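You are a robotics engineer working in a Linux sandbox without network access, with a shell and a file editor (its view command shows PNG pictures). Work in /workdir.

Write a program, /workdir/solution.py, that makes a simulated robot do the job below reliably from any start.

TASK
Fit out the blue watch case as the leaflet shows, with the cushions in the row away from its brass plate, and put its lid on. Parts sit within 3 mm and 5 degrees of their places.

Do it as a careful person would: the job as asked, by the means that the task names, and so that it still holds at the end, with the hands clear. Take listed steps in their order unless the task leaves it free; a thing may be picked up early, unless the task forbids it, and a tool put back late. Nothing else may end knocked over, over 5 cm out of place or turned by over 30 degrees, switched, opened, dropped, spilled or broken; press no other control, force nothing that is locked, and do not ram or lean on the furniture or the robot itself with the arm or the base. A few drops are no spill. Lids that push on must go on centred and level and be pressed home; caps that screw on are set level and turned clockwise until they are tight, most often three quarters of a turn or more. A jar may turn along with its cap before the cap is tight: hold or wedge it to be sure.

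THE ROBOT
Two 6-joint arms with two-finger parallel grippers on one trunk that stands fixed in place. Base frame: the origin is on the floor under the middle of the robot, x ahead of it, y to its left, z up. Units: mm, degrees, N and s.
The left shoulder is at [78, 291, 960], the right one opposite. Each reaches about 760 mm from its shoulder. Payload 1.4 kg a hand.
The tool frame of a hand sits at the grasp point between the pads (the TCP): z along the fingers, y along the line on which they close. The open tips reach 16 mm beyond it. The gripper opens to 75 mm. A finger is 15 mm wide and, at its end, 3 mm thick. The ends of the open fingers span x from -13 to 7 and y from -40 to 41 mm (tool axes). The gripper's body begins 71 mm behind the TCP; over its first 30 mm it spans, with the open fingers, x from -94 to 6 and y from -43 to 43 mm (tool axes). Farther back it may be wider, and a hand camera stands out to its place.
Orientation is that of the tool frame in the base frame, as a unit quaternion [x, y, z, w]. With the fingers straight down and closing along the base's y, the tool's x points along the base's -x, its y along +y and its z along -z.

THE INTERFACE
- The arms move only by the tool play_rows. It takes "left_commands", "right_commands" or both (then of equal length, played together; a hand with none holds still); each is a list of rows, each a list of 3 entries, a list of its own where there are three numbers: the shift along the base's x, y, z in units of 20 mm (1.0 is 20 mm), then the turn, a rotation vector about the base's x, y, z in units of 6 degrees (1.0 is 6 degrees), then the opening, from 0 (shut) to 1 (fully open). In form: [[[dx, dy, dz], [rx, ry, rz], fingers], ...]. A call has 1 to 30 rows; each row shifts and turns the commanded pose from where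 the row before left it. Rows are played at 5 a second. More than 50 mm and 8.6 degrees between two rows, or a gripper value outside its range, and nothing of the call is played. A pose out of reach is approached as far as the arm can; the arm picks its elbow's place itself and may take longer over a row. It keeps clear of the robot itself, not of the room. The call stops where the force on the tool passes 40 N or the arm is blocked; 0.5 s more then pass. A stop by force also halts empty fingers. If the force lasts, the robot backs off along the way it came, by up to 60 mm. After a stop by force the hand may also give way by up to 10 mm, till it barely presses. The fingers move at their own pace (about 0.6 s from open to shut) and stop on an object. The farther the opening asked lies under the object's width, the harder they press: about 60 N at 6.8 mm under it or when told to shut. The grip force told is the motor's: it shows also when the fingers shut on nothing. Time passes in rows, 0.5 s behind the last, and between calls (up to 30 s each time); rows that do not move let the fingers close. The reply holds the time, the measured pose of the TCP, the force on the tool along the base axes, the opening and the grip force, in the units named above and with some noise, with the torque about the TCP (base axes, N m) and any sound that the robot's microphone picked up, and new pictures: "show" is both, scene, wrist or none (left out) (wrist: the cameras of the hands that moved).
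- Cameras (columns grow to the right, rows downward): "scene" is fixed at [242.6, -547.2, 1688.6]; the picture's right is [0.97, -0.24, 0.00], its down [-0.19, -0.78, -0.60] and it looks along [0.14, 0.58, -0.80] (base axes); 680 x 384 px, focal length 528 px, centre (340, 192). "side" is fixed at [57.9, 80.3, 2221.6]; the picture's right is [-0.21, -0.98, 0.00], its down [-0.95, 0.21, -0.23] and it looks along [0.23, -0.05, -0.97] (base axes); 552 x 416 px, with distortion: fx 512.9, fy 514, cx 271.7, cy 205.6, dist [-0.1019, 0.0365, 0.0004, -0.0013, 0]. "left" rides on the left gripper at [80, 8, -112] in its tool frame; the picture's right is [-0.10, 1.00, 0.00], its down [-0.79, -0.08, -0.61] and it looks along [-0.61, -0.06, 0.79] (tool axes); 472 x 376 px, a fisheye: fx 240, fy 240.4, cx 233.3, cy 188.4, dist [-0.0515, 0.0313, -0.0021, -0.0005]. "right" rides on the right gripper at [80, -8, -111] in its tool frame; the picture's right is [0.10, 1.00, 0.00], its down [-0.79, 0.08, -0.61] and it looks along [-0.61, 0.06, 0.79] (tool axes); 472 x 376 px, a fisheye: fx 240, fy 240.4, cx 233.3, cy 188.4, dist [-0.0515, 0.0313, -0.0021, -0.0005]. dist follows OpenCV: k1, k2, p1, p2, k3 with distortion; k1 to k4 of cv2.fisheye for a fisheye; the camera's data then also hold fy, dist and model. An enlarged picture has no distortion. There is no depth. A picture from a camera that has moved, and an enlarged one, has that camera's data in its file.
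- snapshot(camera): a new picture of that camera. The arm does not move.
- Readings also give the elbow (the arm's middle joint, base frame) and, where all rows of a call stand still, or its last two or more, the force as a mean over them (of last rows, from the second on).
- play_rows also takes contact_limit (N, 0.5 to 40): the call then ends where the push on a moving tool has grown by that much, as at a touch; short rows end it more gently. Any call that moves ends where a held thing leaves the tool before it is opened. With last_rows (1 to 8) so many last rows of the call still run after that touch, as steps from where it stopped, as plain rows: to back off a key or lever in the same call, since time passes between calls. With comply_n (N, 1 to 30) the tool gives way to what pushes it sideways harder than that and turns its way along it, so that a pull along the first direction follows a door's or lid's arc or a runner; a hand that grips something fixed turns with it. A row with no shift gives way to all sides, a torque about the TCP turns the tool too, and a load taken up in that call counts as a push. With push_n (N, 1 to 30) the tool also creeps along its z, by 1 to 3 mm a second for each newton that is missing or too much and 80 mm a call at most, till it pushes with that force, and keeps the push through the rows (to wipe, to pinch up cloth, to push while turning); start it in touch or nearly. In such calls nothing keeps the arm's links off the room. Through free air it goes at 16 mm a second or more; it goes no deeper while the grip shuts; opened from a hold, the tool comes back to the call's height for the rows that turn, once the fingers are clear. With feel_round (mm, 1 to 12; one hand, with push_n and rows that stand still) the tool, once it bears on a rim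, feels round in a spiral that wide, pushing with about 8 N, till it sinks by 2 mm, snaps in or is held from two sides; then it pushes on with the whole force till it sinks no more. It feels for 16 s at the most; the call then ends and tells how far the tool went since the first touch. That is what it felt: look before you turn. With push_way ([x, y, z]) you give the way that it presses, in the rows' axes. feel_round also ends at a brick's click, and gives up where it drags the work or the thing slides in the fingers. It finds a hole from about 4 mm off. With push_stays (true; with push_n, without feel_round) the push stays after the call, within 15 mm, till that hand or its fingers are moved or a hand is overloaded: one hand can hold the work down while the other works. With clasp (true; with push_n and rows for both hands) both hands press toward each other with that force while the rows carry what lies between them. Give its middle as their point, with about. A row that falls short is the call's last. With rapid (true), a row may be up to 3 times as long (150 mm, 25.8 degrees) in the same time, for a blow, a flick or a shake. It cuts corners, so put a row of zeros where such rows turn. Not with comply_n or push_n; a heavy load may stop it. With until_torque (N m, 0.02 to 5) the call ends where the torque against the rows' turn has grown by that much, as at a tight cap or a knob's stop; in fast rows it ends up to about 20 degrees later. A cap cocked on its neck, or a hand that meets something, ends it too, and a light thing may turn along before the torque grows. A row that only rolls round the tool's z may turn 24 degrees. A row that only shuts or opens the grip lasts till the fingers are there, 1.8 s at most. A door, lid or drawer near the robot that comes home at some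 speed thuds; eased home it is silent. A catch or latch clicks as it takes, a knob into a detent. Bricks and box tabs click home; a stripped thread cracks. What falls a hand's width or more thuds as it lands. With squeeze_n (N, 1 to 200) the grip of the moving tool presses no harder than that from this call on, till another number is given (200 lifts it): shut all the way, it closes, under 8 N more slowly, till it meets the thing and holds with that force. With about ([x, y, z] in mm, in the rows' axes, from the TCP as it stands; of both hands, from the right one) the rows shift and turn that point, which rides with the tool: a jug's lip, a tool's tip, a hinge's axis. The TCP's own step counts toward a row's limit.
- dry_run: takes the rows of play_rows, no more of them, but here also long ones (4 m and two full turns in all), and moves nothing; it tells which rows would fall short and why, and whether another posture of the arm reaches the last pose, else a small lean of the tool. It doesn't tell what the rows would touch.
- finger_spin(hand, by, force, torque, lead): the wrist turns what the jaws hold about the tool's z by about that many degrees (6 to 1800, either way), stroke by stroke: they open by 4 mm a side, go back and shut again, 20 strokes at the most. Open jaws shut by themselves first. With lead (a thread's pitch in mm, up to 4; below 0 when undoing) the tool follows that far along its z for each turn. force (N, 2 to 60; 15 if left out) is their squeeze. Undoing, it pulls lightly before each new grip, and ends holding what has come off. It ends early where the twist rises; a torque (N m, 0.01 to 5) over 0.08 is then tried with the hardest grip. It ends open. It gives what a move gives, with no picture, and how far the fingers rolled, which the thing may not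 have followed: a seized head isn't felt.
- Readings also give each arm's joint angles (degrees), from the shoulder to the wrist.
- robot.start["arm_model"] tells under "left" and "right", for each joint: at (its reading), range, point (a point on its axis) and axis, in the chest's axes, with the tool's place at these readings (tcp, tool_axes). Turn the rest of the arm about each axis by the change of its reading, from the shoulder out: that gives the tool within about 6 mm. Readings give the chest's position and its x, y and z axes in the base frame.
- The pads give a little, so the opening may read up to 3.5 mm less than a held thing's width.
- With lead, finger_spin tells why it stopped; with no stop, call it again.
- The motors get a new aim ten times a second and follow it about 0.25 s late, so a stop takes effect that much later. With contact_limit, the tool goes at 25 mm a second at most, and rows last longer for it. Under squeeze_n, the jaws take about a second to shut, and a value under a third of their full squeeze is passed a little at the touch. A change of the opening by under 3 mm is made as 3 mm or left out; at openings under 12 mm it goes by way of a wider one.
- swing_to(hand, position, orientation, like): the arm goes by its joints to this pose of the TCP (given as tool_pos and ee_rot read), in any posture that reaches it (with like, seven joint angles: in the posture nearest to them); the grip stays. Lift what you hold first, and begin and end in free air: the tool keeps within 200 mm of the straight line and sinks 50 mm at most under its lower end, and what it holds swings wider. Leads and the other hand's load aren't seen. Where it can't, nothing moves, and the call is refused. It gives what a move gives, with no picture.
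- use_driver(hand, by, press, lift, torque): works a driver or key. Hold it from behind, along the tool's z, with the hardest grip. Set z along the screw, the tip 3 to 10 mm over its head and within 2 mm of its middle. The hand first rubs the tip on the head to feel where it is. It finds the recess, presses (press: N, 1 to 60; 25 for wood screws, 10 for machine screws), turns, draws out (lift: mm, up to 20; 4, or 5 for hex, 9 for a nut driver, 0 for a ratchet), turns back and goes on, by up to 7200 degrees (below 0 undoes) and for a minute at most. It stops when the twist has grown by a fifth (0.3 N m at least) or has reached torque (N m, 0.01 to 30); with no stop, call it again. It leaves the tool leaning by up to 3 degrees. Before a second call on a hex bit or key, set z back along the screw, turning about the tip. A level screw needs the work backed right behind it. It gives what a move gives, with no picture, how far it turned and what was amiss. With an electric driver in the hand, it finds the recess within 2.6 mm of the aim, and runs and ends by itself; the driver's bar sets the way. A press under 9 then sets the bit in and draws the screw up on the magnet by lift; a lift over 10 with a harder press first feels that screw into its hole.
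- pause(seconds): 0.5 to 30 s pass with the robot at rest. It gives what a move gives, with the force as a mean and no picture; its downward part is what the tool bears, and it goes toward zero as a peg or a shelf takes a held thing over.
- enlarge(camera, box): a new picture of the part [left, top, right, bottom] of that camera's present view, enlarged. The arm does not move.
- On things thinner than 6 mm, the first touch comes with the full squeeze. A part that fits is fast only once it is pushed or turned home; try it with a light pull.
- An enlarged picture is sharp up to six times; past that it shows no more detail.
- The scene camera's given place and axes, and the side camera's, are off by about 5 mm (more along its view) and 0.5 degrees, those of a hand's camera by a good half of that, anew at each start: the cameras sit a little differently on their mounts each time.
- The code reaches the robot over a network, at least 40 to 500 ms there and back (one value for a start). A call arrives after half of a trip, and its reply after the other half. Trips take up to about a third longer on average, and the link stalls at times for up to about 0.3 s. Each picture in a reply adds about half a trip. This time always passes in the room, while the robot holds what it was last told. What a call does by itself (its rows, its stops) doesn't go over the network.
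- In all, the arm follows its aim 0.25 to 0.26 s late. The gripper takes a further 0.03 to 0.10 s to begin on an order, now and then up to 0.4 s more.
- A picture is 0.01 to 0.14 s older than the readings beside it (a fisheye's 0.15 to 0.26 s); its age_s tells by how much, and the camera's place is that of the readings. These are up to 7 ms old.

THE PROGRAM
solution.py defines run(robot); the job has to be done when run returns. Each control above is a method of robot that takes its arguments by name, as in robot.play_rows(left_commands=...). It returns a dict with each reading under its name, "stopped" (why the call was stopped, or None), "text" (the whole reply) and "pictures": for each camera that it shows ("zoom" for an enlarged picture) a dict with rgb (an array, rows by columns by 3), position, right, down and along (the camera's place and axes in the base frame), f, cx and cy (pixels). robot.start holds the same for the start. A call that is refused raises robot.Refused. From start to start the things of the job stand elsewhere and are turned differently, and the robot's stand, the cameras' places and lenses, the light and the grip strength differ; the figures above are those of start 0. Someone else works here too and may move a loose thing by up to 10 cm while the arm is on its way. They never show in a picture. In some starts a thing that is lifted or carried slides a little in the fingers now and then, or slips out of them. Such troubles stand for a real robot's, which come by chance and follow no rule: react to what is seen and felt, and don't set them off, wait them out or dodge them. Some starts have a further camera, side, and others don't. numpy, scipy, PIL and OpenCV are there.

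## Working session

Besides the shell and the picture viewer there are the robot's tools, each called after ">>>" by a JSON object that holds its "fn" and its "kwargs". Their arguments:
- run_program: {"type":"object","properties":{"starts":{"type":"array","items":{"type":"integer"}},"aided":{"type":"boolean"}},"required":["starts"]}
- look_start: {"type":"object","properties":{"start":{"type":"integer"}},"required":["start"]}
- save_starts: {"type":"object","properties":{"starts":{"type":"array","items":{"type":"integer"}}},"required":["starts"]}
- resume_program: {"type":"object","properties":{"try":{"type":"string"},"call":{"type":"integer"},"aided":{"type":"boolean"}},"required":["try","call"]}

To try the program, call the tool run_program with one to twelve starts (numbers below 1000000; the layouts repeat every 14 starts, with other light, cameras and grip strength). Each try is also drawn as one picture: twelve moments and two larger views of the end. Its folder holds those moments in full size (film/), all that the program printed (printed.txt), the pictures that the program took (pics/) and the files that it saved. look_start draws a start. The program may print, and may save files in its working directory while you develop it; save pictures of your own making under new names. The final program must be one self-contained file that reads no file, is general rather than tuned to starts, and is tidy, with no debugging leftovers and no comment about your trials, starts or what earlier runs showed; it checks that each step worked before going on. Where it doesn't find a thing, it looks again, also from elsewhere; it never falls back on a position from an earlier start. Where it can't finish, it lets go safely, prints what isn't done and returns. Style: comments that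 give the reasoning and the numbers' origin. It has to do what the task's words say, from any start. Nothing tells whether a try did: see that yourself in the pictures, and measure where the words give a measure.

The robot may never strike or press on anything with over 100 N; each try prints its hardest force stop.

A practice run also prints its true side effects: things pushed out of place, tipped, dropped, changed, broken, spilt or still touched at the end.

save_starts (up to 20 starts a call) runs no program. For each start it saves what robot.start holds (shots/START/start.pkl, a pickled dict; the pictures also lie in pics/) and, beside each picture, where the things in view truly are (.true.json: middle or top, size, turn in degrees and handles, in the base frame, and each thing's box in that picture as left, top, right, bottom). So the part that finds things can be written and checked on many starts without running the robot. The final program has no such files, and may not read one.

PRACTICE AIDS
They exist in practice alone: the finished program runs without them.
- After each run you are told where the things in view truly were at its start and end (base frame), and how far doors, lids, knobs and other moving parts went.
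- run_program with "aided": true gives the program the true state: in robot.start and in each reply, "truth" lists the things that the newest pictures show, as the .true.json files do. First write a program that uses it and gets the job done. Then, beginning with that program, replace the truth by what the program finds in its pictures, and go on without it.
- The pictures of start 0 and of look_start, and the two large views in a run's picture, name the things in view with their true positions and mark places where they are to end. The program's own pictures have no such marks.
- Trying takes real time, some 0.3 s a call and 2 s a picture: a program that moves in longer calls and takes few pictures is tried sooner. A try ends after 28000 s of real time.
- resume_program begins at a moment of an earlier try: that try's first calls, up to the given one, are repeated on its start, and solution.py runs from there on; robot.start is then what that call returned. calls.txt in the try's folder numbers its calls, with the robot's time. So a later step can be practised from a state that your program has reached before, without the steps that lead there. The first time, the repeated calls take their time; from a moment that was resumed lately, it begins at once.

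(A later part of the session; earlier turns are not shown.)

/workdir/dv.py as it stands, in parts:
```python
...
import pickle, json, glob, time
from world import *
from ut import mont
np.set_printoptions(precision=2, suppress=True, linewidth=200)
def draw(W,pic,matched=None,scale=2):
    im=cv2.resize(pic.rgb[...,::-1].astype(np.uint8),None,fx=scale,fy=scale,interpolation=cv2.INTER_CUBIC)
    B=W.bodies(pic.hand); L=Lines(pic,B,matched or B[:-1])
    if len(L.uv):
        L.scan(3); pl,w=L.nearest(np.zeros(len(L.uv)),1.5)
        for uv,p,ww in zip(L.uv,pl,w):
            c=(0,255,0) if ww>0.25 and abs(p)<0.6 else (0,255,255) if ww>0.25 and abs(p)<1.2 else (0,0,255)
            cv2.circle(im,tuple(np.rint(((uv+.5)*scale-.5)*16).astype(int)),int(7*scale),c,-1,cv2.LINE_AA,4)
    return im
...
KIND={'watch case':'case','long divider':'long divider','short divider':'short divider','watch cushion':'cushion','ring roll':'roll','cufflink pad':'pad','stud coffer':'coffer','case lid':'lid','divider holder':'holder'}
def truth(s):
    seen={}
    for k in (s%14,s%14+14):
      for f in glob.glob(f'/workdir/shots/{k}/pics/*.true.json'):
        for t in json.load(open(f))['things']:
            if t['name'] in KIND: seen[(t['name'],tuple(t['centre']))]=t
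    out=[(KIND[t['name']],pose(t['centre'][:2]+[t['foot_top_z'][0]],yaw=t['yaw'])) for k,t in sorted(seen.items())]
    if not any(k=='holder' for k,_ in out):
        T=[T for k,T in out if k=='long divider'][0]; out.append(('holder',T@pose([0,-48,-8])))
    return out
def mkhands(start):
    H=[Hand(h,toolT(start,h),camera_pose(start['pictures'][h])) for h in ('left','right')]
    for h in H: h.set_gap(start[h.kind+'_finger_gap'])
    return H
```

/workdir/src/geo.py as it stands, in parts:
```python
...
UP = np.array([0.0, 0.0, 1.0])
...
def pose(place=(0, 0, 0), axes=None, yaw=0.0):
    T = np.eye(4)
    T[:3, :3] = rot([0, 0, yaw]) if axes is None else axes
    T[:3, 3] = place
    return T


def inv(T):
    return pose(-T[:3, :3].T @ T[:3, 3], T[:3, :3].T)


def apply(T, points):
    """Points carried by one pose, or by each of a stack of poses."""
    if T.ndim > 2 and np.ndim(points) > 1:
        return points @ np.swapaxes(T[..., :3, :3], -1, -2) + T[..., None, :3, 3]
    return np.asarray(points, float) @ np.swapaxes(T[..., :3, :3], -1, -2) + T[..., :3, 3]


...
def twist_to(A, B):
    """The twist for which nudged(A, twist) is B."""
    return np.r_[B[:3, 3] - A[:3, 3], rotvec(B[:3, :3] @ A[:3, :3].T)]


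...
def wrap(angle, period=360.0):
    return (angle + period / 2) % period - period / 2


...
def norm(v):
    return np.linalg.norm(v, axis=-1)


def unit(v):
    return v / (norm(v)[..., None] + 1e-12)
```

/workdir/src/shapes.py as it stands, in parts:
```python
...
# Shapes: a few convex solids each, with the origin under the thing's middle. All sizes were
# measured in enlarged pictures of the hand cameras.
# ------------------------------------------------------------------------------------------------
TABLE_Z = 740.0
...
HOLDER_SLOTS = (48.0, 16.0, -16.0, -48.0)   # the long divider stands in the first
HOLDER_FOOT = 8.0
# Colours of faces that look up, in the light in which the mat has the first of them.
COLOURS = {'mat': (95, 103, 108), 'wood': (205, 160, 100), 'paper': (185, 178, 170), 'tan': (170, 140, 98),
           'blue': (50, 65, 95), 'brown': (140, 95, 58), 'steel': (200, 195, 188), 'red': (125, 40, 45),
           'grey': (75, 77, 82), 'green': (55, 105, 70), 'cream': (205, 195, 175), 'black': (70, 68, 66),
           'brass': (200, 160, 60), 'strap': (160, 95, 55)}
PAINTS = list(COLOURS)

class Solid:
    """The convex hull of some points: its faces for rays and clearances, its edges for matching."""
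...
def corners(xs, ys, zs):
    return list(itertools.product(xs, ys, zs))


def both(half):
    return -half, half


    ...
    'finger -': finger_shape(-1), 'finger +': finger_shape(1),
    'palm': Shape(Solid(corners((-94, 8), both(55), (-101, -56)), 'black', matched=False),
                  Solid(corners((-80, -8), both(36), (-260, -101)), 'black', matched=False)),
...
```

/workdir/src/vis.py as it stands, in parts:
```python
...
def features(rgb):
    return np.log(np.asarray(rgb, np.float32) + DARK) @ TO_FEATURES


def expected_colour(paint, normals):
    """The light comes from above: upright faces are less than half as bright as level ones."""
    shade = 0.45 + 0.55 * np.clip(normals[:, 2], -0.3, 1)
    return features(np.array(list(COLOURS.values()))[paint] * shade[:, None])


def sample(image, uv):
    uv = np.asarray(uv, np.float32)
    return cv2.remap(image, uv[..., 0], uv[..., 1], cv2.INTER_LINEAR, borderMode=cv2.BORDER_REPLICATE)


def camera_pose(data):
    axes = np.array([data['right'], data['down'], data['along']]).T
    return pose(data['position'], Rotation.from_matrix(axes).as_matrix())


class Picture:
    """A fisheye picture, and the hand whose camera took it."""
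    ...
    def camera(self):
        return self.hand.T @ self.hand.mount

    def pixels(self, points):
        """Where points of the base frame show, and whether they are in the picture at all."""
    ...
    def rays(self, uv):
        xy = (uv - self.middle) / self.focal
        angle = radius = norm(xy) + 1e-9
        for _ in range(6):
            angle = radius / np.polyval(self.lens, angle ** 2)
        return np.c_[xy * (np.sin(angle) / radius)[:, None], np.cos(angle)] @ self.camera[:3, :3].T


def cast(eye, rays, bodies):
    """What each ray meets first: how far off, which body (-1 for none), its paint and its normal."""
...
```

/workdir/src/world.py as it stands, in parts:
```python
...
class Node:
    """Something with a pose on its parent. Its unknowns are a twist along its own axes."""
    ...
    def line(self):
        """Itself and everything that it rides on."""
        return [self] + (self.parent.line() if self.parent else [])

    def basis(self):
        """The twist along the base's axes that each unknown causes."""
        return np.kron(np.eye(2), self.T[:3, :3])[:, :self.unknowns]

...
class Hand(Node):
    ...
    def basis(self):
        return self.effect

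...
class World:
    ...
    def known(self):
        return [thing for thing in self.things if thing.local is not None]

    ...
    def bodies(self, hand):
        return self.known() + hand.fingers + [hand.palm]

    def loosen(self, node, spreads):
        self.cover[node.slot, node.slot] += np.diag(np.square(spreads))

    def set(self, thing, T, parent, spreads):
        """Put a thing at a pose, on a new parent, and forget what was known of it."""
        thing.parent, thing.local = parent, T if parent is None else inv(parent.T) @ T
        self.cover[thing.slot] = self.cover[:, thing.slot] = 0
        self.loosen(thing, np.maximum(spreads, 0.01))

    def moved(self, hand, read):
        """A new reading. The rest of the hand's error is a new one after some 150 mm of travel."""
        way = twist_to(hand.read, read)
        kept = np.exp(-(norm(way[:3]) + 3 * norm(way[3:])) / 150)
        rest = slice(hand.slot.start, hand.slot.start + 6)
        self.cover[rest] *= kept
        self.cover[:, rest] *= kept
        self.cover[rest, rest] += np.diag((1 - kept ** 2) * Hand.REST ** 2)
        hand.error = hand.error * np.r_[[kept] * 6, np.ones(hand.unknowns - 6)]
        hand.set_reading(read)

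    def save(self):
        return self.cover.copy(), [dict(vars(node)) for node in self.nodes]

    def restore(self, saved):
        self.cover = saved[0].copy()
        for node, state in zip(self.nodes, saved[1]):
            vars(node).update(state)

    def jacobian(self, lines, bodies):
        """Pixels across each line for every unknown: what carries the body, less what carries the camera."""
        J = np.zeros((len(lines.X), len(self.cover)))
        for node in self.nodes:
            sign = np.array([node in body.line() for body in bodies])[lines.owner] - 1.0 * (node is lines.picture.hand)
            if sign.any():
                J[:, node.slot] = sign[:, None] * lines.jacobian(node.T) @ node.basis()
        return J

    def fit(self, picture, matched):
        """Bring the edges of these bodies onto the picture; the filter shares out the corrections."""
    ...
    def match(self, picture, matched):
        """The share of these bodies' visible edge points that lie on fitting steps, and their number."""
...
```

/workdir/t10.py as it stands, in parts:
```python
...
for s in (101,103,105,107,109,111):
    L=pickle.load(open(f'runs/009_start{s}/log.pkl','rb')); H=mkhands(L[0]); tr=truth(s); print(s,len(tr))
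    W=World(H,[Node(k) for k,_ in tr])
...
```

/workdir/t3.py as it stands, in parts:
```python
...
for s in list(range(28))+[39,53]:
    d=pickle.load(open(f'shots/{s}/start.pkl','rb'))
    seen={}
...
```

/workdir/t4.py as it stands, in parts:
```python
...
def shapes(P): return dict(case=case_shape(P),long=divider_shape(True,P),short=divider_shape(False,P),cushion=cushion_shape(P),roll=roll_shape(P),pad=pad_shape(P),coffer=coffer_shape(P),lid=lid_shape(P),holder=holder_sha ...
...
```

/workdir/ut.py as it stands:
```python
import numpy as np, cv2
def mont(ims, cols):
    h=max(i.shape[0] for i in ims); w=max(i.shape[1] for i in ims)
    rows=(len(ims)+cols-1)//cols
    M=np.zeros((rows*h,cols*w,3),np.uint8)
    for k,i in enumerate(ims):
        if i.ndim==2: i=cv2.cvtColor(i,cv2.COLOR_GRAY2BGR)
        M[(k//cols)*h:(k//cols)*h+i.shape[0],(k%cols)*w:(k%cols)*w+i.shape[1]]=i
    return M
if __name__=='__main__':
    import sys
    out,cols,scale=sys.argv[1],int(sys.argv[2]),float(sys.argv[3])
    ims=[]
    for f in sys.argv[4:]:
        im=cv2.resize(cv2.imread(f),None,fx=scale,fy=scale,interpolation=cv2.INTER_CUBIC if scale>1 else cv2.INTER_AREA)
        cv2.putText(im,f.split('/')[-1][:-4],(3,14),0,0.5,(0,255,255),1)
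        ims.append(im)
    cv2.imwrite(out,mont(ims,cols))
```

View /workdir/v/a.png

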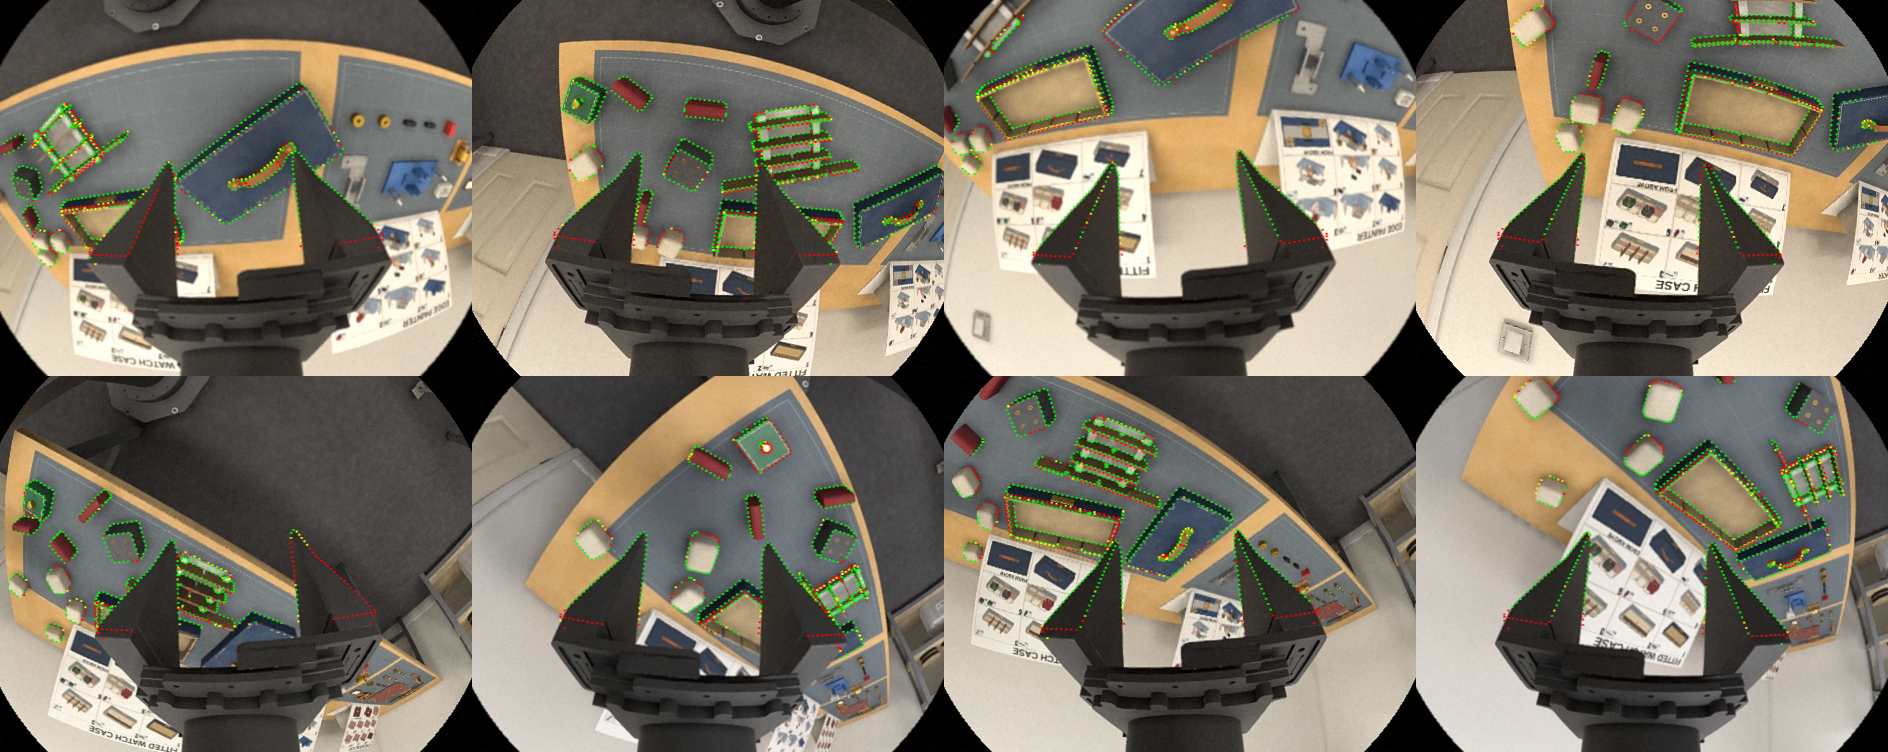

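```bash
cd /workdir && python3 - <<'E'
import re
s=open('dv.py').read()
s=s.replace("if t['name'] in KIND: seen[(t['name'],tuple(t['centre']))]=t","if t['name'] in KIND and not any(n==t['name'] and norm(np.array(c)-t['centre'])<5 for n,c in seen): seen[(t['name'],tuple(t['centre']))]=t")
open('dv.py','w').write(s)
s=open('src/shapes.py').read()
s=s.replace("Solid(corners((-94, 8), both(55), (-101, -56))","Solid(corners((-94, 11), both(62), (-101, -56))")
open('src/shapes.py','w').write(s)
E
cat > t11.py <<'E'
from dv import *
samples=pickle.load(open('col.pkl','rb')); ms=[]
for s in list(range(28))+[39,53]:
    st=pickle.load(open(f'shots/{s}/start.pkl','rb')); H=mkhands(st); tr=truth(s)
    W=World(H,[Node(k) for k,_ in tr])
    for n,(k,T) in zip(W.things,tr): W.set(n,T,None,[.5,.5,0,0,0,.5])
    for h in H:
        pic=Picture(st['pictures'][h.kind],h); W.fit(pic,W.known()); W.fit(pic,h.fingers)
        m=W.match(pic,W.known()); mf=W.match(pic,h.fingers)
        ms.append(np.r_[twist_to(np.eye(4),h.jaws.local),mf[0],twist_to(h.read,h.T),m[0]])
        if m[0]<0.65: print(s,h.kind,m); continue
        uv=np.mgrid[4:468:2,4:372:2].reshape(2,-1).T.astype(float); eye=pic.camera[:3,3]; R=pic.rays(uv); B=W.bodies(h)
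        dep,own,paint,nor=cast(eye,R,B); X=eye+R*dep[:,None]; ok=pic.pixels(X)[1]
        lab=(paint*3+np.digitize(nor[:,2],[0.3,0.85])).reshape(232,184).astype(np.uint8); k=np.ones((3,3),np.uint8)
        core=(cv2.erode(lab,k)==cv2.dilate(lab,k)).ravel()|np.isin(paint,[PAINTS.index(p) for p in('brass','strap','steel')])
        hull=ConvexHull(np.array([n.T[:2,3] for n in W.known()])).equations; inh=(X[:,:2]@hull[:,:2].T+hull[:,2]).max(1)<0
        ok&=core&((own>=0)|inh); rgb=pic.rgb[uv[:,1].astype(int),uv[:,0].astype(int)]
        samples.append((s,lab.ravel()[ok],rgb[ok]))
ms=np.array(ms); print('left',ms[::2].mean(0),'\n',ms[::2].std(0)); print('right',ms[1::2].mean(0),'\n',ms[1::2].std(0))
mats=np.array([np.median(rgb[lab==2],0) for s,lab,rgb in samples if (lab==2).sum()>100]); print('mat',mats.mean(0),features(mats).std(0),features(mats).min(0),features(mats).max(0))
ref=mats.mean(0)
for i,p in enumerate(PAINTS):
    for j,n in enumerate(('side','slope','top')):
        v=[np.median(rgb[lab==i*3+j],0)*ref/np.median(rgb[lab==2],0) for s,lab,rgb in samples if (lab==i*3+j).sum()>5 and (lab==2).sum()>100]
        a=[rgb[lab==i*3+j]*ref/np.median(rgb[lab==2],0) for s,lab,rgb in samples if (lab==i*3+j).sum()>5 and (lab==2).sum()>100]
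        if len(v)>3: f=features(np.vstack(a)); print(p,n,len(v),np.median(v,0).round(),features(np.median(v,0)),features(v).std(0),(np.percentile(f,84,0)-np.percentile(f,16,0))/2)
E
python3 t11.py
```

```text
left [-0.03  0.6  -0.97  0.06  0.03 -0.02  0.85  0.46  1.    0.12  0.33 -0.08 -0.9   0.86] 
 [2.2  2.09 3.08 0.12 0.04 0.06 0.15 2.42 3.94 3.61 1.43 1.72 2.51 0.03]
right [-0.16  0.06 -0.77 -0.02  0.03  0.01  0.83  0.06 -0.3   1.29 -0.35 -0.43 -0.01  0.84] 
 [2.48 2.27 3.06 0.12 0.04 0.06 0.12 2.88 4.68 3.39 1.75 1.71 2.09 0.03]
mat [85.53 90.1  89.61] [0.12 0.07 0.03] [ 4.33 -0.22 -0.02] [4.84 0.16 0.11]
mat top 84 [86. 90. 90.] [ 4.61 -0.05  0.05] [0. 0. 0.] [0.1  0.02 0.02]
tan side 73 [75. 61. 41.] [4.25 0.59 0.15] [0.07 0.03 0.02] [0.13 0.04 0.03]
tan top 81 [150. 128.  92.] [4.89 0.53 0.15] [0.05 0.02 0.01] [0.09 0.03 0.02]
blue side 84 [17. 25. 33.] [ 3.59 -0.5   0.01] [0.09 0.08 0.03] [0.12 0.1  0.05]
blue top 70 [55. 65. 79.] [ 4.35 -0.37 -0.02] [0.05 0.05 0.01] [0.08 0.06 0.03]
brown side 59 [56. 42. 28.] [3.97 0.63 0.08] [0.09 0.03 0.02] [0.13 0.07 0.04]
steel side 81 [75. 71. 64.] [4.4  0.17 0.06] [0.18 0.04 0.02] [0.28 0.07 0.02]
steel top 81 [125. 119. 109.] [4.86 0.15 0.04] [0.12 0.02 0.02] [0.24 0.04 0.02]
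red side 79 [60. 23. 23.] [ 3.79  0.89 -0.72] [0.1  0.05 0.05] [0.14 0.07 0.07]
red top 25 [118.  49.  48.] [ 4.36  0.93 -0.75] [0.05 0.03 0.02] [0.07 0.06 0.07]
grey side 66 [33. 33. 32.] [3.81 0.03 0.01] [0.1  0.05 0.02] [0.13 0.04 0.04]
grey top 65 [83. 83. 81.] [4.55 0.03 0.01] [0.05 0.02 0.01] [0.06 0.02 0.02]
green side 57 [19. 38. 25.] [ 3.65 -0.21  0.79] [0.12 0.08 0.09] [0.14 0.07 0.11]
green top 65 [55. 92. 63.] [ 4.39 -0.13  0.78] [0.09 0.03 0.09] [0.15 0.06 0.13]
cream side 83 [101.  93.  77.] [4.63 0.29 0.1 ] [0.07 0.04 0.02] [0.13 0.04 0.02]
cream top 70 [199. 186. 158.] [5.26 0.26 0.09] [0.05 0.02 0.01] [0.05 0.02 0.01]
black side 84 [50. 48. 44.] [4.08 0.11 0.03] [0.06 0.03 0.02] [0.67 0.06 0.04]
black top 84 [186. 178. 162.] [5.23 0.15 0.05] [0.1  0.05 0.02] [0.63 0.03 0.02]
brass side 80 [71. 57. 26.] [4.1  0.92 0.42] [0.09 0.23 0.14] [0.19 0.37 0.28]
brass top 64 [122. 107.  69.] [4.69 0.6  0.28] [0.15 0.19 0.13] [0.23 0.3  0.2 ]
strap side 50 [66. 46. 33.] [ 4.08  0.66 -0.04] [0.26 0.16 0.08] [0.37 0.27 0.07]
strap slope 51 [124.  81.  51.] [ 4.53  0.93 -0.  ] [0.16 0.16 0.05] [0.12 0.23 0.07]
strap top 55 [138.  93.  60.] [4.65 0.89 0.03] [0.16 0.15 0.03] [0.1  0.22 0.07]
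```

```bash
cd /workdir && python3 - <<'E'
s=open('src/shapes.py').read()
a=s.index("COLOURS = {"); b=s.index("PAINTS =")
s=s[:a]+"""COLOURS = {'mat': (86, 90, 90), 'wood': (195, 148, 85), 'paper': (195, 188, 175), 'tan': (152, 128, 90),
           'blue': (50, 62, 79), 'brown': (120, 88, 58), 'steel': (150, 143, 131), 'red': (120, 48, 47),
           'grey': (80, 80, 78), 'green': (52, 91, 61), 'cream': (200, 186, 158), 'black': (70, 68, 66),
           'brass': (165, 132, 60), 'strap': (140, 92, 58)}
"""+s[b:]
open('src/shapes.py','w').write(s)
E
cat > src/find.py <<'E'
from world import *
# ------------------------------------------------------------------------------------------------
# Finding a thing whose place is unknown: colour proposes places, the edges decide
# ------------------------------------------------------------------------------------------------

CELL = 3.0      # mm, of the plan view
PLAN = np.stack(np.meshgrid(np.arange(150, 960, CELL), np.arange(-560, 720, CELL), indexing='ij'), 2)
SYMMETRY = {'pad': 90, 'coffer': 90, 'holder': 360}     # the others look alike after half a turn
FOUND = 0.6     # share of fitting edges; a right pose gives about 0.8, a wrong one under 0.5


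def on_plan(picture, image, height):
    """An image laid out on the level plane at that height above the table."""
    uv, inside = picture.pixels(np.dstack([PLAN, np.full(PLAN.shape[:2], TABLE_Z + height)]))
    return sample(image, uv), inside


class Colours:
    """A picture's colours, balanced on the cutting mat, and which of its pixels show the hand."""

    def __init__(self, picture):
        self.picture, hand = picture, picture.hand
        uv = np.stack(np.meshgrid(*map(np.arange, picture.size // 2)), 2) * 2.0
        owner = cast(picture.camera[:3, 3], picture.rays(uv.reshape(-1, 2)), hand.fingers + [hand.palm])[1]
        self.free = cv2.resize((owner < 0).reshape(uv.shape[:2]).astype(np.float32), tuple(picture.size))
        smooth = cv2.GaussianBlur(picture.rgb, (0, 0), 0.7)
        seen, inside = on_plan(picture, np.dstack([smooth, self.free]), 0)
        table = seen[inside & (seen[..., 3] > 0.5) & (PLAN[..., 0] > 280) & (PLAN[..., 0] < 700), :3]
        mat = np.array(COLOURS['mat'], float)
        for _ in range(8):      # the commonest colour near the mat's
            weight = np.exp(-0.5 * norm((features(table) - features(mat)) / [0.25, 0.12, 0.06]) ** 2)
            mat = (weight @ table + mat) / (weight.sum() + 1)
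        self.features = features(smooth * (COLOURS['mat'] / mat))

    def likeness(self, paint, seen=None):
        """From 0 to 1: could the pixels show that paint, on a face that looks up or sideways?"""
        seen = self.features if seen is None else seen
        top, side = expected_colour([paint] * 2, np.array([UP, [1, 0, 0]]))
        brightness = (seen[..., 0] - np.clip(seen[..., 0], side[0], top[0])) / 0.25
        hue = norm(seen[..., 1:] - (top + side)[1:] / 2) / (0.08 + 0.2 * norm(top[1:]))
        return np.exp(-0.5 * (brightness ** 2 + hue ** 2)).astype(np.float32)

    def agreement(self, world, family):
        """How well the pixels that these things should cover have their colours."""
        picture, bodies = self.picture, world.bodies(self.picture.hand)
        uv = picture.pixels(np.vstack([apply(thing.T, thing.shape.points) for thing in family]))[0]
        uv = world.rng.uniform(*np.clip([uv.min(0), uv.max(0)], 0, picture.size - 1), (500, 2))
        _, owner, paint, _ = cast(picture.camera[:3, 3], picture.rays(uv), bodies)
        own = np.isin(owner, [bodies.index(thing) for thing in family])
        seen = sample(self.features, uv[None])[0]
        return sum(self.likeness(p, seen[own & (paint == p)]).sum() for p in set(paint[own])) / (own.sum() + 1)


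def proposals(colours, family, turns):
    """Likely places (x, y, yaw) of a family that now stands at the origin, by its colours from above."""
    points = np.vstack([apply(thing.T, thing.shape.points) for thing in family])
    half = int(norm(points[:, :2]).max() / CELL) + 6
    grid = np.stack(np.meshgrid(*[np.arange(-3 * half - 1, 3 * half + 2) * CELL / 3] * 2, indexing='ij'), 2)
    eye = UP * 20000
    spots = np.dstack([grid, np.full(grid.shape[:2], TABLE_Z + 20)]).reshape(-1, 3)
    paints = cast(eye, unit(spots - eye), family)[2].reshape(grid.shape[:2])
    window = maximum_filter(paints > 0, 29)
    score = np.zeros((len(turns),) + PLAN.shape[:2], np.float32)
    layers = np.unique(paints[paints > 0])
    for paint in layers:
        # A painted solid is seen with its sides, so it is looked for somewhat under its top.
        heights = [apply(thing.T, solid.points)[:, 2] for thing in family for solid in thing.shape.solids
                   if solid.paint == paint]
        highest = max(heights, key=np.max)
        plan, inside = on_plan(colours.picture, colours.likeness(paint) * colours.free,
                               0.7 * highest.max() + 0.3 * highest.min() - TABLE_Z)
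        painted = paints == paint
        around = window & ~maximum_filter(painted, 9)
        kernel = (painted / painted.sum() - around / around.sum()).astype(np.float32)
        for k, yaw in enumerate(turns):
            turned = cv2.warpAffine(kernel, cv2.getRotationMatrix2D((3 * half + 1,) * 2, yaw, 1), kernel.shape)
            coarse = cv2.resize(turned, (2 * half + 1,) * 2, interpolation=cv2.INTER_AREA) * 9
            score[k] += cv2.filter2D(plan * inside, -1, coarse, borderType=cv2.BORDER_CONSTANT) / len(layers)
    best = score.max(0)
    peaks = np.argwhere((best == maximum_filter(best, 11)) & (best > max(0.1, 0.35 * best.max())))
    return [(*PLAN[i, j], turns[score[:, i, j].argmax()]) for i, j in sorted(peaks, key=lambda at: -best[tuple(at)])]


def set_down(world, thing, T, shift, turn):
    """Take a thing to rest on something level at T, known to that many mm and degrees."""
    upright = abs(T[2, :3]) > 0.7
    world.set(thing, T, None, np.r_[np.where(upright, 0.1, shift), np.where(upright, turn, 0.1)])


def find(world, colours, thing):
    """Look for a thing all over the picture, and enter it if it is there."""
    picture, period = colours.picture, SYMMETRY.get(thing.kind, 180)
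    before = world.save()
    taken = [other.T[:2, 3] for other in world.known() if other.kind == thing.kind]
    thing.parent, thing.local = None, pose(UP * TABLE_Z)
    family = world.family(thing)
    small = thing.shape.high[:2].max() < 40
    places = [place for place in proposals(colours, family, range(0, period, 10))
              if all(norm(place[:2] - other) > 20 for other in taken)]
    best, state = FOUND, before
    for x, y, yaw in places[:5]:
        # The colours tell little about a small thing's turn.
        for turn in range(0, period, 45) if small else (0,):
            world.restore(before)
            set_down(world, thing, pose([x, y, TABLE_Z], yaw=yaw + turn), 4 if small else 6, 12 if small else 4)
            world.fit(picture, family)
            share, count = world.match(picture, family)
            if DEBUG: print('    ', thing.kind, round(x), round(y), yaw + turn, round(share, 2), round(count), round(colours.agreement(world, family), 2), np.round(thing.T[:2, 3]))
            if share > best and count > (15 if small else 50) and colours.agreement(world, family) > 0.5:
                best, state = share, world.save()
        if state is not before:
            break
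    world.restore(state)
    return state is not before
DEBUG = False
E
sed -i 's/^from world import \*/from find import */' dv.py
python3 - <<'E'
s=open('/workdir/src/world.py').read()
s=s.replace("return [thing for thing in self.things if thing.local is not None]","return [thing for thing in self.things if all(node.local is not None for node in thing.line())]")
s=s.replace("            if sign.any():\n","            if sign.any():\n")
open('/workdir/src/world.py','w').write(s)
E
cat > t12.py <<'E'
from dv import *
import find as F
F.DEBUG=len(sys.argv)>2
def mkworld(H):
    holder=Node('holder'); things=[Node('case'),Node('lid'),holder]+[Node(k) for k in ['long divider']+['short divider']*3+['coffer']+['roll']*3+['cushion']*4+['pad']]
    W=World(H,things)
    for n,y in zip(things[3:7],HOLDER_SLOTS):
        n.parent=holder; n.local=pose([0,y,HOLDER_FOOT]); W.loosen(n,[1,.3,.2,1,.1,.2])
    return W
for s in eval(sys.argv[1]):
    L=pickle.load(open(glob.glob(f'runs/*_start{s}/log.pkl')[0],'rb')); H=mkhands(L[0]); tr=truth(s); W=mkworld(H); t0=time.time()
    for l in L:
        if l['tag']!='s': continue
        h=H[l['h']=='right']; d=l['pictures'][h.kind]; W.moved(h,camera_pose(d)@inv(h.mount)); pic=Picture(d,h)
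        if W.known(): W.fit(pic,W.known())
        W.fit(pic,h.fingers); C=Colours(pic); got=[]; failed=set()
        for n in W.things:
            if n.local is None and n.kind not in failed:
                if find(W,C,n): got.append(n.kind)
                else: failed.add(n.kind)
        if F.DEBUG: print('  ',h.kind,got)
    err=[]
    for n in W.things:
        if n not in W.known(): err.append(n.kind+' MISSING'); continue
        e=min((twist_to(T,n.T) for k,T in tr if k==n.kind),key=lambda e:norm(e[:2])); y=wrap(e[5],SYMMETRY.get(n.kind,180))
        if norm(e[:2])>12 or abs(y)>5: err.append(f'{n.kind} off {e[:2]} {y:.0f}')
    print(s,round(time.time()-t0,1),err)
E
python3 t12.py 101,103,105,107,109,111
```

```text
101 5.0 ['case off [16.08 81.42] 3', 'lid off [-5.43 16.2 ] 3', 'holder off [ 9.11 12.48] 3', 'long divider off [ 9.09 14.4 ] 3', 'short divider off [ 9.18 13.44] 3', 'short divider off [ 9.25 11.54] 3', 'short divider off [8.3  9.85] 3', 'coffer off [18.5  13.52] 3', 'roll off [22.02 24.91] 4', 'roll off [25.08 23.51] 4', 'roll off [17.08 23.12] 3', 'cushion off [21.88 22.7 ] -85', 'cushion MISSING', 'cushion MISSING', 'cushion MISSING', 'pad MISSING']
103 6.8 ['case off [-3.17  0.46] 6', 'lid off [-30.38  -0.99] 5', 'holder off [-3.55 -2.8 ] 5', 'long divider off [-3.22  1.81] 5', 'short divider off [-3.27 -2.21] 5', 'short divider off [-3.49 -4.19] 5', 'coffer off [27.78 -0.27] 5', 'roll off [19.84  3.58] 7', 'roll off [27.25 -7.64] 7', 'roll off [36.61 -8.47] 5', 'cushion off [17.04 -1.2 ] 5', 'cushion off [ 12.47 -11.72] 6', 'cushion MISSING', 'cushion MISSING', 'pad MISSING']
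105 6.4 ['case off [-21.71 -12.91] -2', 'lid off [-12.34  -8.41] -2', 'holder off [-23.35  -5.57] -2', 'long divider off [-22.59  -7.46] -2', 'short divider off [-24.06  -4.58] -2', 'coffer off [-34.45  -5.03] -2', 'roll off [-28.5   -4.18] -2', 'roll off [-31.76  -3.9 ] -2', 'roll off [-31.74 -11.33] -2', 'cushion off [-37.02  -7.73] -4', 'cushion MISSING', 'cushion MISSING', 'cushion MISSING', 'pad MISSING']
107 6.0 ['case off [-42.41 -66.59] -1', 'lid off [-31.06 -42.24] -3', 'holder off [-42.37 -47.19] -2', 'long divider off [-42.82 -48.98] -2', 'short divider off [-11.8  -55.73] -2', 'short divider off [-10.81 -53.87] -2', 'short divider off [-42.23 -46.25] -2', 'coffer off [-28.8  -38.76] -1', 'roll off [-55.36 -68.87] -7', 'roll off [-32.28 -37.46] 1', 'roll off [-36.07 -57.47] 3', 'cushion off [-32.23 -34.27] 2', 'cushion off [-25.63 -48.95] -0', 'cushion MISSING', 'cushion MISSING', 'pad MISSING']
109 7.7 ['case off [ 2.59 31.16] 2', 'lid off [-6.14 36.68] 2', 'holder off [-3.64 27.42] 2', 'long divider off [-2.54 28.74] 2', 'short divider off [20.67  6.8 ] 2', 'short divider off [20.69  5.78] 2', 'short divider off [-4.21 25.77] 2', 'coffer off [ 6.94 17.08] 3', 'roll off [ 6.09 22.07] 2', 'roll off [ 1.18 19.95] 2', 'roll off [ 7.67 19.11] 2', 'cushion off [ 7.53 24.04] 2', 'cushion off [14.75 24.35] 2', 'cushion off [ 8.29 28.08] 2', 'cushion MISSING', 'pad off [-0.37 23.44] 1']
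111 6.2 ['holder off [  4.38 -11.05] -179', 'long divider off [-89.75 -28.21] 1', 'short divider off [  4.81 -11.28] 1', 'short divider off [35.39 -4.16] 1', 'coffer off [  8.77 -12.52] 1', 'roll off [  6.51 -11.97] 1', 'roll off [  9.24 -14.1 ] 1', 'cushion off [  9.42 -13.31] 0', 'cushion off [12.   -8.16] 1', 'cushion off [18.85 -7.81] -85', 'cushion MISSING', 'pad MISSING']
```

```bash
cd /workdir && python3 - <<'E'
s=open('src/find.py').read()
s=s.replace("""        plan, inside = on_plan(colours.picture, colours.likeness(paint) * colours.free,
                               0.7 * highest.max() + 0.3 * highest.min() - TABLE_Z)
""","""        plan, inside = on_plan(colours.picture, np.dstack([colours.likeness(paint), colours.free]),
                               0.7 * highest.max() + 0.3 * highest.min() - TABLE_Z)
        plan = np.where(inside & (plan[..., 1] > 0.5), plan[..., 0], 0.2)     # what is hidden may be either
""").replace("cv2.filter2D(plan * inside,","cv2.filter2D(plan,")
s=s.replace("""            world.fit(picture, family)
""","""            world.tie(thing, picture)
            if colours.shown(family) < 0.7:
                continue
            world.fit(picture, family)
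""")
s=s.replace("""    def agreement(self""","""    def shown(self, family):
        \"\"\"The share of these things that lies in the picture and is not behind the hand.\"\"\"
        spread = np.array(corners(*[(0.1, 0.3, 0.5, 0.7, 0.9)] * 3))
        points = [apply(thing.T, thing.shape.low + spread * (thing.shape.high - thing.shape.low)) for thing in family]
        uv, inside = self.picture.pixels(np.array(points))
        return np.mean(sample(self.free, uv) * inside)

    def agreement(self""")
open('src/find.py','w').write(s)
s=open('src/world.py').read()
s=s.replace("""    def moved(self""","""    def tie(self, thing, picture):
        \"\"\"A thing that was placed by a picture shares that hand's error, sliding on the table along its ray.\"\"\"
        hand, at = picture.hand, thing.T[:3, 3]
        ray, effect = at - picture.camera[:3, 3], hand.basis()
        shift = effect[:3] + np.cross(effect[3:].T, at - hand.T[:3, 3]).T * np.pi / 180
        twist = np.vstack([shift - np.outer(ray / ray[2], shift[2]), np.outer(UP, effect[5])])
        link = np.eye(len(self.cover))
        link[thing.slot, hand.slot] = thing.basis().T @ twist
        self.cover = link @ self.cover @ link.T

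    def moved(self""")
open('src/world.py','w').write(s)
E
python3 t12.py 101,103,105,107,109,111; python3 t12.py 111, 1 | grep -v "^     \(roll\|coffer\)" | head -80
```

```text
101 5.8 ['cushion off [2.34 5.36] -89', 'cushion MISSING', 'cushion MISSING', 'cushion MISSING', 'pad MISSING']
103 6.3 ['case off [-12.05   4.56] 2', 'lid off [-21.71   2.05] 1', 'holder off [-12.41   3.1 ] 1', 'long divider off [-12.54   3.91] 1', 'short divider off [-12.35   2.41] 1', 'short divider off [-12.4    2.69] 1', 'short divider off [-12.06   2.98] 1', 'cushion off [-8.5   6.76] 12', 'cushion MISSING', 'pad MISSING']
105 6.4 ['cushion MISSING', 'cushion MISSING', 'cushion MISSING', 'pad MISSING']
107 6.3 ['cushion MISSING', 'cushion MISSING', 'pad MISSING']
109 6.3 ['cushion MISSING', 'pad off [411.31 615.23] 44']
111 6.6 ['holder off [ 6.68 -2.04] -179', 'long divider off [-87.55 -18.56] 1', 'short divider off [37.83  4.07] 1', 'cushion MISSING', 'cushion MISSING', 'pad MISSING']
     case 561 -374 130 0.14 52 0.27 [ 566. -390.]
     case 567 -299 60 0.09 60 0.21 [ 568. -303.]
     case 696 -302 120 0.04 52 0.3 [ 738. -349.]
     case 603 -278 30 0.04 75 0.27 [ 631. -317.]
     case 342 475 30 0.05 182 0.18 [343. 475.]
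     lid 504 349 140 0.86 135 0.8 [518. 358.]
     holder 435 52 100 0.63 233 0.73 [431.  69.]
     cushion 936 -533 0 0.13 8 0.99 [ 936. -533.]
     cushion 936 -533 45 0.04 8 1.0 [ 936. -533.]
     cushion 936 -533 90 0.12 8 0.98 [ 936. -533.]
     cushion 936 -533 135 0.23 6 0.99 [ 936. -533.]
     cushion 621 -182 120 0.01 9 0.6 [ 619. -184.]
     cushion 621 -182 165 0.13 11 0.56 [ 621. -182.]
     cushion 621 -182 210 0.27 9 0.63 [ 628. -179.]
     cushion 621 -182 255 0.26 9 0.62 [ 622. -181.]
     cushion 666 -221 90 0.09 11 0.8 [ 660. -222.]
     cushion 666 -221 135 0.11 9 0.73 [ 666. -218.]
     cushion 666 -221 180 0.16 9 0.72 [ 667. -217.]
     cushion 666 -221 225 0.2 9 0.76 [ 667. -219.]
     cushion 558 559 100 0.5 12 0.37 [549. 557.]
     cushion 558 559 145 0.13 11 0.38 [557. 557.]
     cushion 558 559 190 0.44 10 0.36 [559. 555.]
     cushion 558 559 235 0.33 12 0.37 [557. 558.]
     cushion 555 -284 50 0.47 9 0.55 [ 556. -283.]
     cushion 555 -284 95 0.27 11 0.62 [ 555. -284.]
     cushion 555 -284 140 0.27 11 0.57 [ 559. -283.]
     cushion 555 -284 185 0.47 9 0.59 [ 556. -285.]
     pad 249 235 0 0.52 31 0.74 [253. 217.]
     pad 249 235 45 0.33 30 0.72 [249. 248.]
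     pad 600 691 0 0.17 30 0.46 [600. 689.]
     pad 600 691 45 0.11 28 0.46 [600. 690.]
     pad 594 -242 40 0.07 23 0.4 [ 594. -242.]
     pad 594 -242 85 0.16 25 0.33 [ 595. -243.]
     pad 264 -35 10 0.27 30 0.73 [268. -33.]
     pad 264 -35 55 0.04 28 0.74 [264. -35.]
     pad 636 238 0 0.2 25 0.46 [635. 235.]
     pad 636 238 45 0.11 30 0.51 [636. 238.]
   left ['lid', 'holder', 'coffer', 'roll', 'roll']
     case 462 79 90 0.22 110 0.18 [470.  79.]
     case 597 154 80 0.47 52 0.6 [601. 159.]
     case 885 652 0 0.2 66 0.21 [883. 653.]
     case 849 628 40 0.1 48 0.26 [848. 628.]
     case 822 667 70 0.18 49 0.22 [824. 667.]
     cushion 426 -290 10 0.63 28 0.93 [ 428. -291.]
     cushion 426 -290 55 0.23 23 0.81 [ 421. -292.]
     cushion 426 -290 100 0.41 29 0.83 [ 423. -287.]
     cushion 426 -290 145 0.4 23 0.89 [ 428. -288.]
     cushion 615 -209 80 0.54 11 0.91 [ 629. -210.]
     cushion 615 -209 125 0.14 13 0.74 [ 619. -206.]
     cushion 615 -209 170 0.25 11 0.69 [ 615. -212.]
     cushion 615 -209 215 0.0 14 0.7 [ 616. -208.]
     cushion 672 -134 100 0.3 11 0.66 [ 672. -133.]
     cushion 672 -134 145 0.0 13 0.61 [ 671. -132.]
     cushion 672 -134 190 0.07 12 0.64 [ 672. -134.]
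     cushion 672 -134 235 0.09 12 0.6 [ 672. -134.]
     cushion 693 -131 100 0.61 9 0.88 [ 694. -130.]
     cushion 693 -131 145 0.47 6 0.78 [ 693. -132.]
     cushion 693 -131 190 0.06 8 0.81 [ 693. -130.]
     cushion 693 -131 235 0.18 8 0.79 [ 693. -131.]
     cushion 936 691 0 0.0 8 0.5 [936. 691.]
     cushion 936 691 45 0.0 6 0.5 [936. 692.]
     cushion 936 691 90 0.0 8 0.53 [936. 691.]
     cushion 936 691 135 0.0 8 0.5 [936. 691.]
     cushion 858 697 90 0.48 8 0.9 [858. 698.]
     cushion 858 697 135 0.56 7 0.96 [856. 698.]
     cushion 858 697 180 0.6 8 0.92 [858. 698.]
     cushion 858 697 225 0.55 6 0.92 [858. 697.]
     pad 513 61 40 0.12 25 0.24 [518.  60.]
     pad 513 61 85 0.43 25 0.25 [506.  57.]
     pad 477 -533 0 0.1 31 0.73 [ 477. -533.]
     pad 477 -533 45 0.14 32 0.74 [ 477. -533.]
     pad 471 -389 0 0.3 40 0.69 [ 468. -398.]
     pad 471 -389 45 0.08 36 0.6 [ 472. -389.]
     pad 633 244 0 0.2 27 0.34 [631. 242.]
     pad 633 244 45 0.17 25 0.36 [631. 243.]
     pad 528 496 0 0.5 10 0.62 [519. 500.]
     pad 528 496 45 0.31 7 0.56 [529. 497.]
   right ['roll', 'cushion']
     case 603 76 90 0.75 160 0.82 [602.  77.]
     cushion 699 -143 110 0.83 11 0.87 [ 698. -134.]
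```

```bash
cd /workdir && cat > t13.py <<'E'
from dv import *
ims=[]
for s in (101,107,111):
    L=pickle.load(open(f'runs/009_start{s}/log.pkl','rb')); H=mkhands(L[0]); tr=truth(s)
    W=World(H,[Node(k) for k,_ in tr])
    for n,(k,T) in zip(W.things,tr): W.set(n,T,None,[.3,.3,0,0,0,.3])
    for l in L:
        if l['tag']!='s': continue
        h=H[l['h']=='right']; d=l['pictures'][h.kind]; W.moved(h,camera_pose(d)@inv(h.mount)); pic=Picture(d,h)
        W.fit(pic,W.known()); W.fit(pic,h.fingers)
        if h.kind=='left': continue
        im=draw(W,pic,scale=5,r=2); C=Colours(pic)
        for n in W.things:
            if n.kind in('cushion','pad') and C.shown([n])>0.9:
                u,v=(pic.pixels(apply(n.T,[[0,0,20]]))[0][0]*5).astype(int); c=im[max(0,v-140):v+140,max(0,u-140):u+140].copy()
                cv2.putText(c,'%.2f %d'%W.match(pic,[n]),(3,15),0,.6,(255,255,0),2); ims.append(c)
cv2.imwrite('v/a.png',mont(ims[:15],5))
E
sed -i 's/def draw(W,pic,matched=None,scale=2):/def draw(W,pic,matched=None,scale=2,r=None):/; s/int(7\*scale),c/int(16*r if r else 7*scale),c/' dv.py; python3 t13.py
```

```text
(no output)
```

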